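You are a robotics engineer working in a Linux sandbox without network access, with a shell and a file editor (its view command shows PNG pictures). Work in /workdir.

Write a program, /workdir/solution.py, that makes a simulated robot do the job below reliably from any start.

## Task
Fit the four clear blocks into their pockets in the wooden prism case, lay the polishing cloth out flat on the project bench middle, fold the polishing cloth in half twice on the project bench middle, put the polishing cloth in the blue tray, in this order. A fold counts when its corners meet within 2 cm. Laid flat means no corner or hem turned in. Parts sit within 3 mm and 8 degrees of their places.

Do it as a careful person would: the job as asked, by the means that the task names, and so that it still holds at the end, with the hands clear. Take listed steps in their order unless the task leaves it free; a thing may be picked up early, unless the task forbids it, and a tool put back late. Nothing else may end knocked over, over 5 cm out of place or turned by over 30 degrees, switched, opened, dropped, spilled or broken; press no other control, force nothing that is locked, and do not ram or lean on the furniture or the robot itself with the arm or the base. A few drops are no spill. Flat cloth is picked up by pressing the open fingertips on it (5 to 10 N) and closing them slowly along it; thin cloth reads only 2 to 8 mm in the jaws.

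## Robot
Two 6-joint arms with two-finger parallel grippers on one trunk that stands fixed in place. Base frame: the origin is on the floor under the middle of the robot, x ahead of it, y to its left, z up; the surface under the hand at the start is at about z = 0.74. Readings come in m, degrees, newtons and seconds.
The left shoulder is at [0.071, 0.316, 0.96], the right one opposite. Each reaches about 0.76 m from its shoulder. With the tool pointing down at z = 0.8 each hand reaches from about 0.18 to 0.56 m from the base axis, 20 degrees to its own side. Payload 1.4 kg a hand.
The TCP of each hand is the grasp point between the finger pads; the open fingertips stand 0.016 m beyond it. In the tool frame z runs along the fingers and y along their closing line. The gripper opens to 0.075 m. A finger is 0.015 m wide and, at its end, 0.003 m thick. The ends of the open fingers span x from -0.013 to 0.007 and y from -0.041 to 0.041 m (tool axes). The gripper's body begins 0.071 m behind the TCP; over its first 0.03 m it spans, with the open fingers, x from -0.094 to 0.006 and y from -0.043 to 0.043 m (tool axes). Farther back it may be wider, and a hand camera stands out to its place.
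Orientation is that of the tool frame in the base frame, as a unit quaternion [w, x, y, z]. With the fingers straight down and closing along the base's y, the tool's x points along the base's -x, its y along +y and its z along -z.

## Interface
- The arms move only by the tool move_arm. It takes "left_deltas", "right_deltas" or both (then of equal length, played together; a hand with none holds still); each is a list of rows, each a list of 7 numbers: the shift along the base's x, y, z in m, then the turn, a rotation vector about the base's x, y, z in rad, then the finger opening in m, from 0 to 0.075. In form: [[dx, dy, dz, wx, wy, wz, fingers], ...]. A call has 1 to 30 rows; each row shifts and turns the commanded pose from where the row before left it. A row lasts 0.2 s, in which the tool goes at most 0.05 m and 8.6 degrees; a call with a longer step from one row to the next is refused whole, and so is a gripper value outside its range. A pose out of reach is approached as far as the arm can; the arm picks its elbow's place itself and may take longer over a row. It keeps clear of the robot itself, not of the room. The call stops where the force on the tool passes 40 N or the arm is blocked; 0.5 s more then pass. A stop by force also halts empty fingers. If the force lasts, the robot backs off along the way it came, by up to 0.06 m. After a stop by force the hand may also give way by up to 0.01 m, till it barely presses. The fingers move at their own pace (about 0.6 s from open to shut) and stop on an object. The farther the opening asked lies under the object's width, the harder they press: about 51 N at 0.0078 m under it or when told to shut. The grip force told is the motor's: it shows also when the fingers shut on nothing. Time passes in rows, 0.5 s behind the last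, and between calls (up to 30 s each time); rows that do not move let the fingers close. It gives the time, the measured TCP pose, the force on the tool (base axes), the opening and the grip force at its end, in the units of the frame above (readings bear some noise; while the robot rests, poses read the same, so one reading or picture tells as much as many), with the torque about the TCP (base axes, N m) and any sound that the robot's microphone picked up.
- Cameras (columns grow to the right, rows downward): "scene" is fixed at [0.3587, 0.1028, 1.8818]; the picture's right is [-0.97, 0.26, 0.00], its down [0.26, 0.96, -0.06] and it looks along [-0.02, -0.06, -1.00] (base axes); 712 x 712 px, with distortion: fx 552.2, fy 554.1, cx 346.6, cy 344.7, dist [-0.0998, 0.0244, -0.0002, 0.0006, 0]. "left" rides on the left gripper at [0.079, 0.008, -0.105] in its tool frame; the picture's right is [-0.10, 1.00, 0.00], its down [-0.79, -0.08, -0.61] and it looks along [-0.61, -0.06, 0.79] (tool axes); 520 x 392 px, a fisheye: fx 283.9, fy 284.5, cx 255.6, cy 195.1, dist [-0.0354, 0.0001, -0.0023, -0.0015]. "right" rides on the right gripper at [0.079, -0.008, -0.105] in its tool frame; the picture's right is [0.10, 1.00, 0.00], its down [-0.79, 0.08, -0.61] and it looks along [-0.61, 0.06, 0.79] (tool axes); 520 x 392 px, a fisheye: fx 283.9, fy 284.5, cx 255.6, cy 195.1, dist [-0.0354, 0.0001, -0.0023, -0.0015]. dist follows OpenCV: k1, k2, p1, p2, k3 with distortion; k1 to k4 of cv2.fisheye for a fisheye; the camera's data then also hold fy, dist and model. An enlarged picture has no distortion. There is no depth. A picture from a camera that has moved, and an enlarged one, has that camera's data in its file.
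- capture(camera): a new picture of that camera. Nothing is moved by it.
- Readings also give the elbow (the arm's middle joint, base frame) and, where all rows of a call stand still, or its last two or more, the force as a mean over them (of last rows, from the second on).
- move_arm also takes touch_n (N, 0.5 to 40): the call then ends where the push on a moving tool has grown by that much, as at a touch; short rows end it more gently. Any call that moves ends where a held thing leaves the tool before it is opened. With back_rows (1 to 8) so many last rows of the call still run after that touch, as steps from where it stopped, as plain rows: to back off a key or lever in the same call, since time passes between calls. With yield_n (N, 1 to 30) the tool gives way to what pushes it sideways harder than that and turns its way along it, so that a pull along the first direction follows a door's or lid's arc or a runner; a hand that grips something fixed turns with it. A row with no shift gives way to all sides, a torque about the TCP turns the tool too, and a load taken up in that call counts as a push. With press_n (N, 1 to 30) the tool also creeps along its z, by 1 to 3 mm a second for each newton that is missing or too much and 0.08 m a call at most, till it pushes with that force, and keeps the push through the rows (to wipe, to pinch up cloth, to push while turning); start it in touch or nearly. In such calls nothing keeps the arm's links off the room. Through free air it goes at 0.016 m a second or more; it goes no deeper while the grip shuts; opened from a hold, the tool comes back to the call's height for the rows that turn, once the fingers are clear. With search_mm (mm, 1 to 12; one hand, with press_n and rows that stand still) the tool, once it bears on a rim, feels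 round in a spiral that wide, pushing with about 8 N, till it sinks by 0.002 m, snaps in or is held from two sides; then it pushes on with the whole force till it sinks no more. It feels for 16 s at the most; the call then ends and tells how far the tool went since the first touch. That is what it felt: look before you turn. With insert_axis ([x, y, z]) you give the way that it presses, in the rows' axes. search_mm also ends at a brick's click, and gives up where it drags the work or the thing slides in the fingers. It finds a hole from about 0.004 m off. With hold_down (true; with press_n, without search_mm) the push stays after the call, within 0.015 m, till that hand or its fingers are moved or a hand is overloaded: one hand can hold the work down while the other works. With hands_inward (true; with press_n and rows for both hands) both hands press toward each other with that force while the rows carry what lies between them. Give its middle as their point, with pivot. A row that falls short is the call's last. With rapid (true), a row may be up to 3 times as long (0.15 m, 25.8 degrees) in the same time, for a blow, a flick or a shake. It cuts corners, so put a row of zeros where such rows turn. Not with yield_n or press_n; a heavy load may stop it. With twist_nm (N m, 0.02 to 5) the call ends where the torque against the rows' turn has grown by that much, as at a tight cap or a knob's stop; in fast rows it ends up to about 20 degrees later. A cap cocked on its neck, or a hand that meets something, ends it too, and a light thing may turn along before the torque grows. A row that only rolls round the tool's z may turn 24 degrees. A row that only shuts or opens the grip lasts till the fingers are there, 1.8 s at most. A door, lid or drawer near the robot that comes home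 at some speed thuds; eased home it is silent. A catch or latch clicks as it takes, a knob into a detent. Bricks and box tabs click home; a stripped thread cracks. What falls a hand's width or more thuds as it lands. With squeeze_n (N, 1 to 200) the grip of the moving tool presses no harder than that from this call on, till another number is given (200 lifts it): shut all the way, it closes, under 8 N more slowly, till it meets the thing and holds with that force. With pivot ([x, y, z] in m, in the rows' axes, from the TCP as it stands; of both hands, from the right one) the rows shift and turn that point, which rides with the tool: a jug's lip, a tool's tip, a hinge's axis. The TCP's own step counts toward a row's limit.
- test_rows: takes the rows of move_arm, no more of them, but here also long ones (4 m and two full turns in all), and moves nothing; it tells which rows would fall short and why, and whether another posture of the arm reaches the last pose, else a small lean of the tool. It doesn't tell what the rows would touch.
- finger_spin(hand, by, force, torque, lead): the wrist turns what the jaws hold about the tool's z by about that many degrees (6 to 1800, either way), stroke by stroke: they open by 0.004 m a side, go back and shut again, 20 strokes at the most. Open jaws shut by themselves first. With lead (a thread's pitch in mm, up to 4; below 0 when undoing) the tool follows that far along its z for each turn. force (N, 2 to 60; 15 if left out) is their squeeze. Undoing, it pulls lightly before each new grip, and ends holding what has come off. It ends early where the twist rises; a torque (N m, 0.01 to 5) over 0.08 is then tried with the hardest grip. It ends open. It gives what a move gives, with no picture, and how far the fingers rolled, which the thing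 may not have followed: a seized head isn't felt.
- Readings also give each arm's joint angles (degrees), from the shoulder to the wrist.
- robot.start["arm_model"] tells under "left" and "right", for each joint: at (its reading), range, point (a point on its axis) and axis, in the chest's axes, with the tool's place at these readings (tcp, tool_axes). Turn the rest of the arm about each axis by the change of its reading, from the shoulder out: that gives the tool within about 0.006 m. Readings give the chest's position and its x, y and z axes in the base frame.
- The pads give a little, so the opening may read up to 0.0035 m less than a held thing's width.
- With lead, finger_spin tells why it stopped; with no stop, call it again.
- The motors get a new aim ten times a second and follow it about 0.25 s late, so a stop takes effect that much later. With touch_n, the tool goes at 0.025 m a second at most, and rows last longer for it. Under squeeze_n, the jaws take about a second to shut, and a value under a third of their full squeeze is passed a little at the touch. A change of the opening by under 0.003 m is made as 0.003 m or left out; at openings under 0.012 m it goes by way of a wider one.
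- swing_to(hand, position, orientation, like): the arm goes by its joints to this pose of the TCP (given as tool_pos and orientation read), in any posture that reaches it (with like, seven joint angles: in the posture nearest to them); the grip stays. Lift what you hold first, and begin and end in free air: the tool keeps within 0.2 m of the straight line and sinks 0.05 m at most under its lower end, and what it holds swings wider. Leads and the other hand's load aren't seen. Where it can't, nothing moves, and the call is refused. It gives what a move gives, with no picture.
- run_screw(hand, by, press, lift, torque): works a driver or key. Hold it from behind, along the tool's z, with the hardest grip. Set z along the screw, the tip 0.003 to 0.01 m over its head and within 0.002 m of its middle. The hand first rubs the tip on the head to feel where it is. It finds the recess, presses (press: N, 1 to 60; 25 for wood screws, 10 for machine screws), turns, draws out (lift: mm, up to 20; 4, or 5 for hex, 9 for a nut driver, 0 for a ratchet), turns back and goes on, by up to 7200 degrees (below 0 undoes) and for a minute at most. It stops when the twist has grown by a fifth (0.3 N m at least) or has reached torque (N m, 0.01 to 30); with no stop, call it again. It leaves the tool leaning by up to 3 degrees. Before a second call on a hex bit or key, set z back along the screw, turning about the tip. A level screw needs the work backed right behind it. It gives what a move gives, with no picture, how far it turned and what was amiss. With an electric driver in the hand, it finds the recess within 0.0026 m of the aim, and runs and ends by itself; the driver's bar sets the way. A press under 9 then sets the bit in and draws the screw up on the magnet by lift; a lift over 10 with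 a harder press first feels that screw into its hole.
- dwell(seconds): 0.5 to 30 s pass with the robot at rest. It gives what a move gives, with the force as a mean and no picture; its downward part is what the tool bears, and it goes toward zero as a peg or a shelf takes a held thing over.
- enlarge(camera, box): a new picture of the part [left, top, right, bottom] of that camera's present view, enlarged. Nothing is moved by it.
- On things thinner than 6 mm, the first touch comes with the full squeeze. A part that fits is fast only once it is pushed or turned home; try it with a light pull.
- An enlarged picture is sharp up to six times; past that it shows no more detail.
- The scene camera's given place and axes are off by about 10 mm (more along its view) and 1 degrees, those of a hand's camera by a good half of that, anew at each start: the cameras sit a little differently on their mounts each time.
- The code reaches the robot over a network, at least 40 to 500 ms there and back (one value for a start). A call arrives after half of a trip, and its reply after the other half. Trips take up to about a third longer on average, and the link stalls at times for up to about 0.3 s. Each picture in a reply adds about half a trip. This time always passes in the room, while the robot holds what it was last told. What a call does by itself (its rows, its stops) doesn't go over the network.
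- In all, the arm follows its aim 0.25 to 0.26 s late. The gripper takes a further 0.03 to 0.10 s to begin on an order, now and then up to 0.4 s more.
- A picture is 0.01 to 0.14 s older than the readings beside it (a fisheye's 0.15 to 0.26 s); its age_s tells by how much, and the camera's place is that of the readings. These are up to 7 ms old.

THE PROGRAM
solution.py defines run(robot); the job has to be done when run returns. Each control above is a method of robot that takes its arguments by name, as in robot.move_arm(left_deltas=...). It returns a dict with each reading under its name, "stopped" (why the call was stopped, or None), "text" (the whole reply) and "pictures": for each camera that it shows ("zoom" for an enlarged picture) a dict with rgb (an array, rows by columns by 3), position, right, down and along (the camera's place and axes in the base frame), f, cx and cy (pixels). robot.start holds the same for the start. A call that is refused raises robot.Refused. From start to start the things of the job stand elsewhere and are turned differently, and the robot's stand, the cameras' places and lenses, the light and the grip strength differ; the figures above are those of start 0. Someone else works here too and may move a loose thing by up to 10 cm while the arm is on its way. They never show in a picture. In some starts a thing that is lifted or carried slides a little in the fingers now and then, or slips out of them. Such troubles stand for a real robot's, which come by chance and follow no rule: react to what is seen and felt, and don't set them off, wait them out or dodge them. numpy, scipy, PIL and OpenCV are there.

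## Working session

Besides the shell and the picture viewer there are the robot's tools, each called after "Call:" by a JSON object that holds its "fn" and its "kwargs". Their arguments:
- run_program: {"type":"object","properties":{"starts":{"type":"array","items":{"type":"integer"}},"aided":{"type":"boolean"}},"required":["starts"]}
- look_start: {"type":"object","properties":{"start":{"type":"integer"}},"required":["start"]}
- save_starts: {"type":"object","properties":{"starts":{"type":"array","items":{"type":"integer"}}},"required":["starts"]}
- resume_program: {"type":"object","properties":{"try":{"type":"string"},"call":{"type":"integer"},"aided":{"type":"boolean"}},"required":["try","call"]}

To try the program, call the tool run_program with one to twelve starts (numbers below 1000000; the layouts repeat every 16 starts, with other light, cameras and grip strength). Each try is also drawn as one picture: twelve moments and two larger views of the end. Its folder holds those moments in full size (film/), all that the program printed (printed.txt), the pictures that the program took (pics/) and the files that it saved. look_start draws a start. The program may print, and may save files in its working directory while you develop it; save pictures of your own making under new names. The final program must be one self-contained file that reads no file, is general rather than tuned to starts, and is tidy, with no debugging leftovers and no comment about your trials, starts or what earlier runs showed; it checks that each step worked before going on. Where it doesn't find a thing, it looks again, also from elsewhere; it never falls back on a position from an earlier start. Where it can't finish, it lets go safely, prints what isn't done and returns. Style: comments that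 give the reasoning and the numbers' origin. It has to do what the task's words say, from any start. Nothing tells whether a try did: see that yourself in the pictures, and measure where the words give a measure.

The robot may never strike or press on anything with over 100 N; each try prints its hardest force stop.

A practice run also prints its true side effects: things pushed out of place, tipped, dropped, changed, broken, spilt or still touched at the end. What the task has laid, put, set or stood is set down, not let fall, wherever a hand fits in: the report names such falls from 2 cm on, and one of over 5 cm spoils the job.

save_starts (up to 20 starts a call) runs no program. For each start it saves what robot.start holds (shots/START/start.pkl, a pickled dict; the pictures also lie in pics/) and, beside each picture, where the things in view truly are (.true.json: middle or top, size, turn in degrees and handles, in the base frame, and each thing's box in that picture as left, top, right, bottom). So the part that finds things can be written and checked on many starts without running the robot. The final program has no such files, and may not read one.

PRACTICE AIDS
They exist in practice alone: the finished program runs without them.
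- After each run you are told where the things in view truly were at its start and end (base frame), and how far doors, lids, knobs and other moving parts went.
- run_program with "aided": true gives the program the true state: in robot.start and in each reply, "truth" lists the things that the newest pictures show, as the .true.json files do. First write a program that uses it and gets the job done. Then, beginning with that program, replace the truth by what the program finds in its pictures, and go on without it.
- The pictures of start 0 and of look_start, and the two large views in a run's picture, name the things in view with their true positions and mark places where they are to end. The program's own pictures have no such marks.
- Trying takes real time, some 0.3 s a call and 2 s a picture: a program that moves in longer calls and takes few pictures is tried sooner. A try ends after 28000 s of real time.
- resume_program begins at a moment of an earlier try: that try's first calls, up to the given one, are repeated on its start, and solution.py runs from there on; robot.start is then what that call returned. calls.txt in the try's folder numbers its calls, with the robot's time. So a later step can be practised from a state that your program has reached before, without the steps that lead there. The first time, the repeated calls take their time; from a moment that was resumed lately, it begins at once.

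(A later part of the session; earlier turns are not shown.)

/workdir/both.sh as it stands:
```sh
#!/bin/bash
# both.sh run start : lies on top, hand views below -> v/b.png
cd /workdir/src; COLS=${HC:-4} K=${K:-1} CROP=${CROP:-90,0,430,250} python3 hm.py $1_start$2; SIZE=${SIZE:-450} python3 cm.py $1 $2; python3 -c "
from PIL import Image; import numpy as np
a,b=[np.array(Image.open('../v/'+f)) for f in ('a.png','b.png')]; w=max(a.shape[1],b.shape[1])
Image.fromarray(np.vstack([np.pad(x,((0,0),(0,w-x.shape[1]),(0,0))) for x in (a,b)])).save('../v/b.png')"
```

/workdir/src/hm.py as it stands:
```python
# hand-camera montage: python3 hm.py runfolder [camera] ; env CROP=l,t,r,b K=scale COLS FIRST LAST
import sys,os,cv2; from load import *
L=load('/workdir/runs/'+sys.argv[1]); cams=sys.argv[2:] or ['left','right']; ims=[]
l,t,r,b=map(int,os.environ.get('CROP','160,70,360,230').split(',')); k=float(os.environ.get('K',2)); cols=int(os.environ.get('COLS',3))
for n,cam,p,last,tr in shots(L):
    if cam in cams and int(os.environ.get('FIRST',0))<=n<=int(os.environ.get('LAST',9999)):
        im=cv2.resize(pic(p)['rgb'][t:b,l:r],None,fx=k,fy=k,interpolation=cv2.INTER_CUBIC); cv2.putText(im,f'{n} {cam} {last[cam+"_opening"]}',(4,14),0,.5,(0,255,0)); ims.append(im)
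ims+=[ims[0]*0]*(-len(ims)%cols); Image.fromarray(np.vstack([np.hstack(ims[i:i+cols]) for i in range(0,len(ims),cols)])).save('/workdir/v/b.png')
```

```bash
cd /workdir; cat runs/024_start0/log.txt; CROP=60,0,460,250 HC=3 ./both.sh 024 0
```

```text
4 fold1 open 0.5 share 0.52 top 0.756 corners [ 0.647  0.081  0.741  0.642  0.085  0.741  0.324 -0.062  0.741  0.329 -0.072  0.743] sides [0.3529 0.0064 0.3503 0.0114] diag [0.3532 0.3502]
strain 4.395149394653995 [array([0.2915, 0.0806, 0.74  ]), array([ 0.3474, -0.0455,  0.74  ])]
   7 left shut [-0.2 -3.1 -1.6 -1.   0.1  0.4] F [-0.01 -0.67 10.06] 0.0025 [-20.  -3.]
   7 right shut [-2.1 -3.8  0.3 -0.7  0.1 -0.9] F [-2.96 -5.02 18.5 ] 0.0084 [68. 43.]
   up [0.0024, 0.0016]
    [0.2794 0.0015 1.0967] 0.0016 0.0025 [ 0.318  0.08   0.806  0.319  0.09   0.8    0.282  0.121  0.993  0.27  -0.002  1.094]
    [0.5671 0.001  0.8622] 0.0016 0.0025 [ 0.413  0.064  0.742  0.377  0.09   0.741  0.562  0.127  0.758  0.557 -0.001  0.858]
tip [0.424 0.179]
tip [0.39  0.089]
end [0.4247 0.134  0.74  ] -31.889943431330153 0.06435867439066632 0.13787200596725255
    [0.3884 0.0771 0.751 ] 0.0016 0.0025 [0.409 0.072 0.741 0.376 0.108 0.741 0.544 0.164 0.754 0.379 0.074 0.748]
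[array([ 0.3,  0.6,  1. , -0.1,  0.4,  0.2]), array([ 0.1,  1.6, -1. ,  0.2, -0.1,  0.1])] [array([-74.6456,  18.9855]), array([18.3797, 45.1882])]
24 fold2 open 0.24 share 0.25 top 0.786 corners [0.409 0.072 0.741 0.374 0.107 0.741 0.55  0.163 0.754 0.376 0.074 0.741] sides [0.0331 0.0495 0.1852 0.1959] diag [0.1683 0.0331]
end 24 189.60032963752747
```

View /workdir/v/b.png

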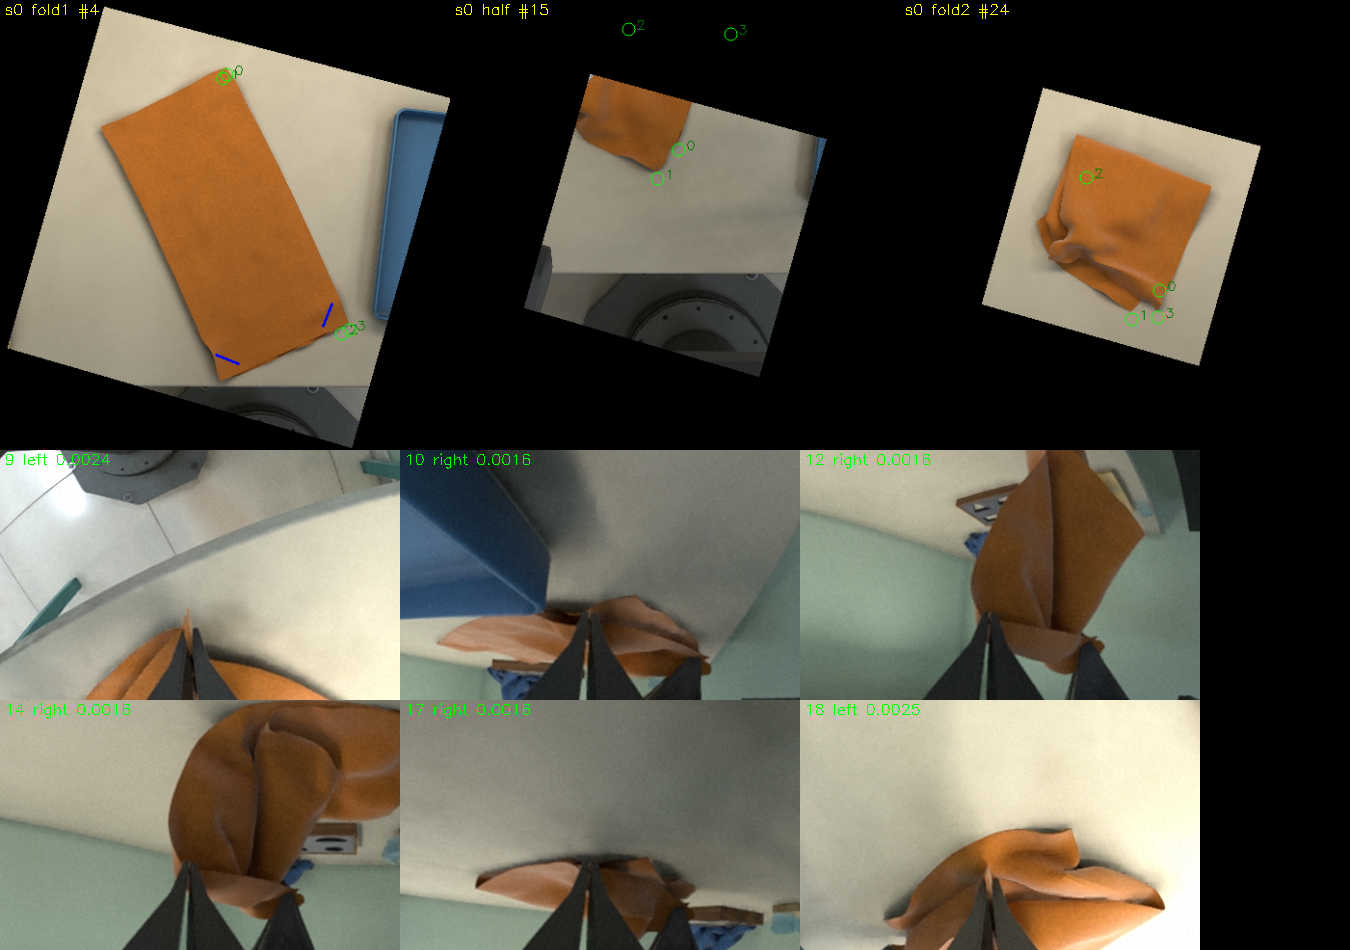

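```bash
cd /workdir; ls; ls src; wc -l src/*.py
```

```text
__pycache__
both.sh
build.sh
log.txt
mk.sh
pics
runs
shots
solution.py
src
start0
v
a_geom.py
b_motion.py
c_fit.py
cals.py
cm.py
cx.py
d_calib.py
dev.py
e1.py
e10.py
e10b.py
e11.py
e11b.py
e12.py
e12b.py
e13.py
e13b.py
e14.py
e14b.py
e15.py
e15b.py
e16.py
e16b.py
e17.py
e17b.py
e18.py
e18b.py
e2.py
e3.py
e4.py
e5.py
e6.py
e7.py
e8.py
e9.py
e_room.py
f_blocks.py
g_plan.py
h_setup.py
hm.py
i_blockjob.py
j_cloth.py
k0.py
k1.py
k_clothhands.py
load.py
m1.py
m2.py
m3.py
m4.py
m5.py
m6.py
m7.py
mont.py
rp.py
t1.py
t10.py
t11.py
t12.py
t13.py
t14.py
t15.py
t16.py
t17.py
t18.py
t19.py
t2.py
t20.py
t21.py
t22.py
t23.py
t24.py
t3.py
t30.py
t31.py
t32.py
t33.py
t34.py
t35.py
t4.py
t5.py
t6.py
t7.py
t8.py
t9.py
   275 src/a_geom.py
   264 src/b_motion.py
   292 src/c_fit.py
     1 src/cals.py
    23 src/cm.py
    14 src/cx.py
    86 src/d_calib.py
    53 src/dev.py
    42 src/e1.py
    50 src/e10.py
    36 src/e10b.py
    67 src/e11.py
    53 src/e11b.py
    46 src/e12.py
    31 src/e12b.py
    41 src/e13.py
    26 src/e13b.py
    46 src/e14.py
    31 src/e14b.py
    43 src/e15.py
    28 src/e15b.py
    37 src/e16.py
    22 src/e16b.py
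    47 src/e17.py
    32 src/e17b.py
    45 src/e18.py
    30 src/e18b.py
    33 src/e2.py
    25 src/e3.py
    28 src/e4.py
    24 src/e5.py
    10 src/e6.py
     5 src/e7.py
    96 src/e8.py
    78 src/e9.py
    75 src/e_room.py
    99 src/f_blocks.py
   172 src/g_plan.py
   135 src/h_setup.py
     8 src/hm.py
   361 src/i_blockjob.py
    70 src/j_cloth.py
    28 src/k0.py
    23 src/k1.py
   149 src/k_clothhands.py
    33 src/load.py
     7 src/m1.py
   113 src/m2.py
    34 src/m3.py
    20 src/m4.py
    27 src/m5.py
    24 src/m6.py
    31 src/m7.py
    15 src/mont.py
    41 src/rp.py
    14 src/t1.py
    26 src/t10.py
    29 src/t11.py
     5 src/t12.py
    19 src/t13.py
     9 src/t14.py
    13 src/t15.py
    24 src/t16.py
    21 src/t17.py
    10 src/t18.py
    12 src/t19.py
    16 src/t2.py
    18 src/t20.py
    14 src/t21.py
    16 src/t22.py
     9 src/t23.py
    11 src/t24.py
    27 src/t3.py
    16 src/t30.py
    13 src/t31.py
    21 src/t32.py
    12 src/t33.py
     8 src/t34.py
     6 src/t35.py
    45 src/t4.py
    14 src/t5.py
    32 src/t6.py
    19 src/t7.py
    15 src/t8.py
    18 src/t9.py
  4037 total
```

```bash
cd /workdir; cat src/a_geom.py src/b_motion.py
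```

```text
import functools
import itertools
import math
import re
from collections import namedtuple

import cv2
import numpy as np
from scipy import linalg, ndimage
from scipy.optimize import least_squares, linear_sum_assignment
from scipy.spatial.distance import cdist
from scipy.spatial.transform import Rotation

# ---------------------------------------------------------------------------
# Geometry. Poses are 4 x 4 matrices; lengths are in m and angles in rad.
# ---------------------------------------------------------------------------

DEG = math.pi / 180
EX, EY, EZ = np.eye(3)
BENCH_Z = 0.74        # the bench's top, from the robot's description
TIP = 0.016           # the fingertips stand this far beyond the TCP
OPEN = 0.075          # the widest opening of a gripper


def vec(*values):
    return np.array(values, float)


def unit(v):
    return v / (np.linalg.norm(v) + 1e-12)


def cross2(a, b):
    return a[..., 0] * b[..., 1] - a[..., 1] * b[..., 0]


def heading(v):
    return np.arctan2(v[1], v[0])


def along(angle):
    """The level unit vector with this heading."""
    return vec(math.cos(angle), math.sin(angle), 0.0)


def wrap(angle, period=2 * math.pi):
    return (angle + period / 2) % period - period / 2


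def turn(rotvec):
    return cv2.Rodrigues(np.asarray(rotvec, float))[0]


def rotvec_of(R):
    return Rotation.from_matrix(R).as_rotvec()


def pose(R=None, p=(0, 0, 0)):
    T = np.eye(4)
    if R is not None:
        T[:3, :3] = R
    T[:3, 3] = p
    return T


def inverse(T):
    return pose(T[:3, :3].T, -T[:3, :3].T @ T[:3, 3])


def apply(T, points):
    return np.asarray(points) @ T[:3, :3].T + T[:3, 3]


def shifted(T, shift):
    return pose(T[:3, :3], T[:3, 3] + shift)


def raised(T, dz):
    return shifted(T, EZ * dz)


def nudged(T, x):
    """T turned by x[3:] about its own origin and shifted by x[:3] (outer axes)."""
    return pose(turn(x[3:6]) @ T[:3, :3], T[:3, 3] + x[:3])


def gap(A, B):
    """The six numbers for which nudged(A, gap) is B."""
    return np.r_[B[:3, 3] - A[:3, 3], rotvec_of(B[:3, :3] @ A[:3, :3].T)]


def level_pose(x, y, z, yaw):
    return pose(turn(EZ * yaw), (x, y, z))


def tool_axes(facing, lean=0.0):
    """Fingers down, the hand's camera looking toward the heading `facing`, the jaws
    closing across it. `lean` swings the fingertips forward, about the closing line."""
    return turn(EZ * facing) @ turn(EY * (math.pi - lean))


# ---------------------------------------------------------------------------
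# The arm. The numbers are robot.start["arm_model"] of the left arm, turned back
# to zero readings, in the base frame; the right arm is its mirror image.
# ---------------------------------------------------------------------------

JOINT_POINTS = np.array([[0.06, 0.3, 0.96], [0.08, 0.3, 0.96], [0.08, 0.3, 1.224],
                         [0.02, 0.3, 1.469], [0.02, 0.3, 1.543], [0.02, 0.3, 1.543]])
JOINT_AXES = np.array([-EZ, EY, EY, EY, -EX, EY])
TOOL_AT_ZERO = pose(np.array([[1.0, 0, 0], [0, 0, -1], [0, 1, 0]]), (0.064, 0.1337, 1.543))
JOINT_LOW = vec(-148, -88, 2, -88, 2, -118) * DEG
JOINT_HIGH = vec(173, 118, 175, 88, 178, 118) * DEG
MIRROR = np.diag([1.0, -1.0, 1.0, 1.0])


def link_frames(q):
    """How far each link of the left arm is carried from its place at zero readings."""
    frames, T = [], np.eye(4)
    for angle, point, axis in zip(q, JOINT_POINTS, JOINT_AXES):
        R = turn(axis * angle)
        T = T @ pose(R, point - R @ point)
        frames.append(T)
    return frames


def forward(side, q):
    T = link_frames(q)[-1] @ TOOL_AT_ZERO
    return T if side == "left" else MIRROR @ T @ MIRROR


def joints_for(side, T):
    """The elbow-up joint angles for a tool pose, limits aside; too far off, the arm is straight."""
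    if side == "right":
        T = MIRROR @ T @ MIRROR
    wrist = apply(T, apply(inverse(TOOL_AT_ZERO), JOINT_POINTS[5])) - JOINT_POINTS[0]
    azimuth = heading(wrist)
    R = turn(-EZ * azimuth) @ T[:3, :3]
    q5 = math.acos(np.clip(-R[1, 2], -1, 1))
    pitch = math.atan2(R[0, 2], R[2, 2]) % (2 * math.pi)
    upper, fore, crank, last = 0.264, math.hypot(0.06, 0.245), math.atan2(0.06, 0.245), 0.074
    r = math.hypot(wrist[0], wrist[1]) - 0.02 - last * math.sin(pitch)
    z = wrist[2] - last * math.cos(pitch)
    cosine = np.clip((r * r + z * z - upper ** 2 - fore ** 2) / (2 * upper * fore), -1, 1)
    bend = math.acos(cosine)
    q2 = math.atan2(r, z) - math.atan2(fore * math.sin(bend), upper + fore * cosine)
    rest = turn(EX * q5) @ turn(-EY * pitch) @ R @ TOOL_AT_ZERO[:3, :3].T
    return vec(-azimuth, q2, bend + crank, pitch - q2 - bend - crank, q5,
               math.atan2(rest[0, 2], rest[0, 0]))


def spare(q):
    """By how much the tightest joint stays inside its range (< 0: out of reach).
    The elbow counts from 25 degrees, as the arm is stretched straight at 14."""
    return min((q - JOINT_LOW).min(), (JOINT_HIGH - q).min(), q[2] - 25 * DEG)


def box_points(low, high, counts):
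    grid = np.meshgrid(*[np.linspace(a, b, n) for a, b, n in zip(low, high, counts)])
    return np.stack(grid, -1).reshape(-1, 3)


# A finger's corners (tool axes, y from its inner face): a wedge, measured in the hand's pictures.
FINGER = np.array([[0.006, 0, TIP], [0.006, 0.003, TIP], [-0.001, 0, TIP], [-0.001, 0.003, TIP],
                   [0.006, 0, -0.06], [0.006, 0.028, -0.06], [-0.055, 0, -0.06], [-0.055, 0.02, -0.06]])
# The hand behind its fingers (tool axes): the jaws' rail and body, the wrist, and the camera.
HAND_BODY = np.r_[box_points((-0.05, -0.055, -0.075), (0.008, 0.055, -0.06), (3, 5, 2)),
                  box_points((-0.094, -0.043, -0.21), (0.006, 0.043, -0.071), (4, 3, 4)),
                  box_points((0.06, -0.028, -0.13), (0.1, 0.028, -0.092), (2, 3, 2))]


def fingers_at(opening):
    return [(FINGER + EY * opening / 2) * vec(1, side, 1) for side in (1, -1)]


def finger_points(opening):
    """Points along the fingers' edges, closest together toward the tips."""
    shares = vec(0, 0.06, 0.13, 0.22, 0.33, 0.48, 0.7, 1)[:, None, None]
    return np.concatenate([(finger[:4] + (finger[4:] - finger[:4]) * shares).reshape(-1, 3)
                           for finger in fingers_at(opening)])


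HAND_OUTLINE = np.r_[HAND_BODY, finger_points(0.04)[::3]]


def distance_to_line(points, a, b):
    """From each point to the straight piece a-b."""
    share = np.clip((points - a) @ (b - a) / ((b - a) @ (b - a) + 1e-12), 0, 1)
    return np.linalg.norm(points - a - share[..., None] * (b - a), axis=-1)


def self_clearance(q):
    """How far the hand stays off the upper arm, the shoulder, the camera mast and the plate that
    carries the shoulders, beyond the margins at which test_rows begins to object."""
    frames = link_frames(q)
    points = apply(frames[-1] @ TOOL_AT_ZERO, HAND_OUTLINE)
    x, y, z = points.T
    upper_arm = apply(frames[0], JOINT_POINTS[1]), apply(frames[1], JOINT_POINTS[2])
    return min(distance_to_line(points, *upper_arm).min() - 0.058,
               distance_to_line(points, JOINT_POINTS[0] - 0.08 * EZ, JOINT_POINTS[0]).min() - 0.078,
               np.hypot(x, y).min() - 0.09,
               np.max([x - 0.18, np.abs(y) - 0.45, 0.78 - z, z - 0.846], 0).min())


# ---------------------------------------------------------------------------
# Pictures
# ---------------------------------------------------------------------------

class View:
    """A picture with its lens. `given` is the camera pose that came with it (x right,
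    y down, z along); `T` is the best knowledge of where the camera truly was."""

    def __init__(self, picture):
        self.rgb = picture["rgb"]
        self.size = vec(self.rgb.shape[1], self.rgb.shape[0])
        self.f = vec(picture["f"], picture.get("fy", picture["f"]))
        self.centre = vec(picture["cx"], picture["cy"])
        self.model = picture.get("model")
        self.dist = np.array(picture.get("dist", np.zeros(5)), float)
        u, _, vt = np.linalg.svd(np.array([picture["right"], picture["down"], picture["along"]]).T)
        self.given = pose(u @ vt, picture["position"])
        self.T = self.given
        self.blind = None     # a mask of the pixels that the hand itself covers

    def pixels_of(self, local):
        """Pixels of points in the camera's own frame."""
        k, xy, z = self.dist, local[..., :2], local[..., 2:]
        if self.model == "fisheye":
            r = np.linalg.norm(xy, axis=-1, keepdims=True) + 1e-12
            a = np.arctan2(r, z)
            a2 = np.minimum(a * a, 2.0)
            xy = xy / r * a * (1 + a2 * (k[0] + a2 * (k[1] + a2 * (k[2] + a2 * k[3]))))
        else:
            xy = xy / np.maximum(z, 1e-4)
            if self.model:
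                x, y = xy[..., 0], xy[..., 1]
                r2 = np.minimum(x * x + y * y, 2.0)
                gain = 1 + r2 * (k[0] + r2 * (k[1] + r2 * k[4]))
                xy = np.stack([x * gain + 2 * k[2] * x * y + k[3] * (r2 + 2 * x * x),
                               y * gain + 2 * k[3] * x * y + k[2] * (r2 + 2 * y * y)], -1)
        return xy * self.f + self.centre

    def project(self, points):
        return self.pixels_of(apply(inverse(self.T), points))

    def rays(self, pixels):
        """Unit directions (base axes) in which these pixels look."""
        pixels = np.asarray(pixels, float)
        xy = ((pixels - self.centre) / self.f).reshape(-1, 1, 2)
        if self.model == "fisheye":
            xy = cv2.fisheye.undistortPoints(xy, np.eye(3), self.dist)
        elif self.model:
            xy = cv2.undistortPoints(xy, np.eye(3), self.dist)
        d = np.c_[xy.reshape(-1, 2), np.ones(len(xy))] @ self.T[:3, :3].T
        return (d / np.linalg.norm(d, axis=1, keepdims=True)).reshape(pixels.shape[:-1] + (3,))

    def on_level(self, pixels, z):
        """Where these pixels' rays meet the level plane at height z."""
        d = self.rays(pixels)
        return self.T[:3, 3] + d * ((z - self.T[2, 3]) / np.minimum(d[..., 2:], -1e-3))

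    def shows(self, pixels, margin=2):
        return np.all((pixels >= margin) & (pixels <= self.size - 1 - margin), axis=-1)

    def hidden(self, pixels):
        if self.blind is None:
            return np.zeros(pixels.shape[:-1], bool)
        cells = np.clip(np.round(pixels), 0, self.size - 1).astype(int)
        return self.blind[cells[..., 1], cells[..., 0]] > 0


def sample(image, pixels):
    """Bilinear values of an image at an array of pixel places."""
    flat = np.ascontiguousarray(pixels, np.float32).reshape(-1, pixels.shape[-2], 2)
    values = cv2.remap(image, flat, None, cv2.INTER_LINEAR, borderMode=cv2.BORDER_REPLICATE)
    return values.reshape(pixels.shape[:-1] + image.shape[2:])


# ---------------------------------------------------------------------------
# Moving the arms
# ---------------------------------------------------------------------------

class Trouble(Exception):
    """A step that cannot be finished."""


# Where the camera sits on the left tool, from the robot's description.
CAMERA_AXES = np.array([[-0.0975, 0.9952, 0.0], [-0.7869, -0.0771, -0.6122], [-0.6093, -0.0597, 0.7907]])
CAMERA_MOUNT = pose(Rotation.from_matrix(CAMERA_AXES.T).as_matrix(), (0.0793, 0.0077, -0.1046))
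# Measured on this kind of arm, joint by joint: friction leaves the motor this far short of its
# command, and the gears' play leaves the link this far short of the motor.
STICKING = vec(0.22, 0.8, 0.48, 0.35, 0.34, 0.35) * DEG
GEAR_PLAY = vec(0.145, 0.055, 0.0, 0.0, 0.07, 0.03) * DEG
LAG = STICKING + GEAR_PLAY
STIFFNESS = vec(80, 80, 80, 10, 10, 10)     # N m for each rad that a joint is held off its command


class Hand:
    """One arm. `at` is where its tool truly is, `aim` where it was last sent. Each joint's command
    runs ahead of the aim by `lead`, in the way that the joint moves, to make up for its lag."""

    def __init__(self, side, reply):
        self.side = side
        self.sign = 1 if side == "left" else -1
        self.shoulder = JOINT_POINTS[0] * vec(1, self.sign, 1)
        self.mount = CAMERA_MOUNT if side == "left" else MIRROR @ CAMERA_MOUNT @ np.diag([-1.0, 1, 1, 1])
        self.drawn_mount = self.mount
        self.lens = View(reply["pictures"][side])
        self.base = np.eye(4)       # how the arm as a whole is out of place, and each joint's zero
        self.offsets = np.zeros(6)
        self.gear_side = np.zeros(6)
        self.lead = np.zeros(6)
        self.motors = None
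        self.grip = OPEN
        self.read(reply)
        self.command = self.aim = self.reading

    def read(self, reply):
        w, x, y, z = reply[self.side + "_orientation"]
        self.reading = pose(Rotation.from_quat([x, y, z, w]).as_matrix(), reply[self.side + "_tool_pos"])
        self.opening = reply[self.side + "_opening"]
        self.force = np.array(reply.get(self.side + "_mean force", reply[self.side + "_force"]), float)
        motors = joints_for(self.side, self.reading)
        if self.motors is not None:
            self.gear_side = np.clip(self.gear_side + (motors - self.motors) / (0.13 * DEG), -1, 1)
        self.motors = motors

    @property
    def links(self):
        """The joint angles, but for the offsets that calibration finds."""
        return self.motors - GEAR_PLAY * self.gear_side

    @property
    def at(self):
        return self.pose_at(self.links)

    def pose_at(self, q):
        return self.base @ forward(self.side, q + self.offsets)

    def joints(self, T):
        return joints_for(self.side, inverse(self.base) @ T) - self.offsets

    def own_view(self, picture):
        """A picture just taken by this hand's camera, with the fingers and their rail masked."""
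        view = View(picture)
        view.T, view.links = self.at @ self.mount, self.links
        view.blind = np.zeros(view.rgb.shape[:2], np.uint8)
        rail = np.array([[x, y, -0.056] for x in (0.006, -0.03) for y in np.linspace(-0.065, 0.065, 7)])
        for part in fingers_at(self.opening) + [np.r_[rail, rail - 0.05 * EZ]]:
            padded = (part[:, None] + 0.0012 * np.r_[np.eye(3), -np.eye(3)]).reshape(-1, 3)
            pixels = np.clip(view.project(apply(self.at, padded)), -2e4, 2e4)
            cv2.fillConvexPoly(view.blind, cv2.convexHull(np.round(pixels).astype(np.int32)), 1)
        view.blind[ndimage.binary_dilation(view.rgb.max(2) == 0, iterations=3)] = 1      # the lens's black corners
        return view

    def reaches(self, *poses, margin=2 * DEG):
        return all(spare(q) >= margin and self_clearance(q) > 0 for q in map(self.joints, poses))

    def bulk(self, T):
        """The hand and forearm at T, as the middles and radii of balls that cover them."""
        frames = link_frames(self.joints(T))
        elbow, wrist, palm = (apply(frames[i], JOINT_POINTS[i + 1]) * vec(1, self.sign, 1) for i in (1, 2, 3))
        return (np.r_[apply(T, HAND_OUTLINE), np.linspace(elbow, wrist, 6), [palm]],
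                np.r_[np.full(len(HAND_OUTLINE), 0.008), np.full(7, 0.05)])

    def pressing(self, T, newtons):
        """The aim at which fingertips that rest on the bench at T press straight down, without sliding."""
        q = self.joints(T)
        heights = vec(*(apply(self.pose_at(q + 1e-4 * e), TIP * EZ)[2] for e in np.eye(6)))
        return self.pose_at(q - newtons * (heights - apply(T, TIP * EZ)[2]) / 1e-4 / STIFFNESS)

    def next_command(self, T):
        """Takes T as the new aim. A joint's lead changes sides within about 0.15 degrees of travel."""
        q = self.joints(T)
        travel = q - self.joints(self.aim)
        limit = np.maximum(LAG, np.abs(self.lead) - np.abs(travel) / 4)
        self.lead = np.clip(self.lead + travel * LAG / (0.075 * DEG), -limit, limit)
        self.aim = T
        return forward(self.side, np.clip(q + self.lead, JOINT_LOW, JOINT_HIGH))

    def trim_lead(self):
        """Sets the leads so that the joints that are still off their aim move onto it."""
        error = self.joints(self.aim) - self.links
        way = np.sign(error)
        wanted = way * np.maximum(0.85 * LAG, way * (self.lead + 0.85 * error))
        self.lead = np.where(np.abs(error) > vec(0.025, 0.03, 0.04, 0.07, 0.07, 0.12) * DEG, wanted, self.lead)


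def space_between(first, second):
    return (cdist(first[0], second[0]) - first[1][:, None] - second[1]).min()


def between(A, B, share):
    return nudged(A, gap(A, B) * share)


def rows_needed(A, B, speed):
    """Rows last 0.2 s and may hold 0.05 m and 8.6 degrees; some of that is left for the lead."""
    step = gap(A, B)
    return max(1, math.ceil(max(np.linalg.norm(step[:3]) / min(0.2 * speed, 0.04),
                                np.linalg.norm(step[3:]) / (7 * DEG)) - 1e-6))


def line(A, B, speed=0.2, rows=None):
    rows = rows or rows_needed(A, B, speed)
    return [between(A, B, (i + 1) / rows) for i in range(rows)]


def sweep(hand, A, B, speed=0.2):
    """A way from A to B that turns the wrist as the joints allow. The TCP swings round the shoulder;
    where that leaves the reach it follows the joints' own arc, but never goes lower."""
    qa, qb = hand.joints(A), hand.joints(B)
    shoulder = hand.shoulder * vec(1, 1, 0)
    a, b = (vec(np.linalg.norm(p[:2]), heading(p), p[2]) for p in (A[:3, 3] - shoulder, B[:3, 3] - shoulder))
    rows = rows_needed(A, B, speed)
    while True:
        shares = np.arange(1, rows + 1)[:, None] / rows
        arc = [hand.pose_at(q) for q in qa + (qb - qa) * shares]
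        way = [pose(T[:3, :3], shoulder + along(azimuth) * radius + EZ * z)
               for T, (radius, azimuth, z) in zip(arc, a + (b - a) * shares)]
        if min(spare(hand.joints(T)) for T in way) < min(DEG, spare(qa), spare(qb)) - 1e-6:
            way = [raised(T, max(0, S[2, 3] - T[2, 3])) for T, S in zip(arc, way)]
        if all(rows_needed(P, Q, speed) == 1 for P, Q in zip([A] + way, way)) or rows > 150:
            return way
        rows += 1 + rows // 8


def eased(start, way):
    """The way with its last row drawn out over three, so that the arm does not swing past."""
    before = way[-2] if len(way) > 1 else start
    return way[:-1] + [between(before, way[-1], share) for share in (0.62, 0.9, 1.0)]


class Rig:
    """The robot, moved and seen in true base coordinates as far as they are known."""

    def __init__(self, robot):
        self.robot = robot
        self.left, self.right = Hand("left", robot.start), Hand("right", robot.start)
        self.hands = (self.left, self.right)
        self.scene = View(robot.start["pictures"]["scene"])

    def note(self, reply):
        for hand in self.hands:
            hand.read(reply)
        return reply

    def play(self, ways, grips=None, **options):
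        """Moves hands through lists of true poses, one a row. `grips` gives a hand one opening,
        or one for each row. Returns why the move was stopped, or None."""
        count = max(len(way) for way in ways.values())
        grips = {hand: np.clip(np.broadcast_to((grips or {}).get(hand, hand.grip), count), 0, OPEN) for hand in ways}
        done = 0
        while done < count:
            deltas, passed = {hand.side + "_deltas": [] for hand in ways}, {hand: [] for hand in ways}
            for i in range(done, done + math.ceil((count - done) / math.ceil((count - done) / 30))):
                for hand, way in ways.items():
                    step = gap(hand.command, hand.next_command(way[min(i, len(way) - 1)]))
                    step /= max(1, np.linalg.norm(step[:3]) / 0.0495, np.linalg.norm(step[3:]) / (8.5 * DEG))
                    hand.command, hand.grip = nudged(hand.command, step), float(grips[hand][i])
                    deltas[hand.side + "_deltas"].append([float(v) for v in step] + [hand.grip])
                    passed[hand].append((hand.command, hand.aim, hand.lead, hand.grip))
                done = i + 1
            reply = self.note(self.robot.move_arm(**deltas, **options))
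            short = re.search(r"(left|right) hand out of reach.*?row (\d+)", reply["text"])
            if reply["stopped"] or short:
                for hand in ways:
                    if short:       # the row that fell short was the call's last
                        hand.command, hand.aim, hand.lead, hand.grip = passed[hand][int(short[2]) - 1]
                    if not short or short[1] == hand.side:
                        hand.command, hand.aim, hand.lead = hand.reading, hand.at, np.zeros(6)
                return reply["stopped"] or "out of reach"
        return None

    def move(self, hand, *poses, speed=0.2, grip=None, **options):
        """Straight moves through the poses."""
        way = []
        for T in poses:
            way += line(way[-1] if way else hand.aim, T, speed)
        return self.play({hand: eased(hand.aim, way)}, None if grip is None else {hand: grip}, **options)

    def home_in(self, hand, *poses, speed=0.06):
        """Moves through poses that lie along one way. While the joints keep their directions they keep
        their errors too, so what is missed at each pose is allowed for at the next. Gives that miss."""
        miss = np.zeros(3)
        for T in poses:
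            if self.move(hand, shifted(T, -miss), speed=speed):
                break
            miss = np.clip(gap(hand.aim, hand.at)[:3], -0.004, 0.004)
        return miss

    def settle(self, *hands, within=0.001, tries=3):
        """Works off what friction has left of the last move."""
        for _ in range(tries):
            errors = {hand: gap(hand.at, hand.aim) for hand in hands}
            off = [hand for hand, e in errors.items()
                   if np.linalg.norm(e[:3]) > within or np.linalg.norm(e[3:]) > within * 12]
            if not off:
                return
            for hand in off:
                hand.trim_lead()
            self.play({hand: [hand.aim] * 2 for hand in off})

    def set_grip(self, hand, opening, rows=1, **options):
        return self.play({hand: [hand.aim] * rows}, {hand: np.linspace(hand.grip, opening, rows + 1)[1:]}, **options)

    def allows(self, hand, way):
        """Asks the robot whether the hand can go through this way from where it is."""
        stride = max(3, math.ceil(len(way) / 28))
        marks = [hand.command] + [forward(hand.side, hand.joints(T)) for T in way[::-1][::stride][::-1]]
        rows = [[float(v) for v in gap(A, B)] + [hand.grip] for A, B in zip(marks, marks[1:])]
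        try:
            return "fall short" not in self.robot.test_rows(**{hand.side + "_deltas": rows})["text"]
        except self.robot.Refused:
            return False

    def reset_command(self, hand):
        """Pressing leaves the command somewhere unknown; swing_to, in free air, sets it outright."""
        x, y, z, w = Rotation.from_matrix(hand.reading[:3, :3]).as_quat()
        hand.command, hand.aim, hand.lead = hand.reading, hand.at, np.zeros(6)
        self.note(self.robot.swing_to(hand=hand.side, position=hand.command[:3, 3].tolist(),
                                      orientation=[float(v) for v in (w, x, y, z)]))

    def look(self, hand=None, points=None):
        """A new picture by a hand's camera, or by the scene camera; enlarged round any points given."""
        camera, lens = (hand.side, hand.lens) if hand else ("scene", self.scene)
        if points is None:
            picture = self.robot.capture(camera=camera)["pictures"][camera]
        else:
            pixels = lens.pixels_of(apply(inverse(hand.at @ hand.mount if hand else lens.T), points))
            low, high = pixels.min(0), pixels.max(0)
            half = np.clip((high - low).max() / 2, lens.size[0] / 14, lens.size[1] / 2 - 1)
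            middle = np.clip((low + high) / 2, half, lens.size - 1 - half)
            box = [int(round(v)) for v in np.r_[middle - half, middle + half]]
            picture = self.robot.enlarge(camera=camera, box=box)["pictures"]["zoom"]
        if hand:
            return hand.own_view(picture)
        view = View(picture)
        view.T = self.scene.T
        return view
```

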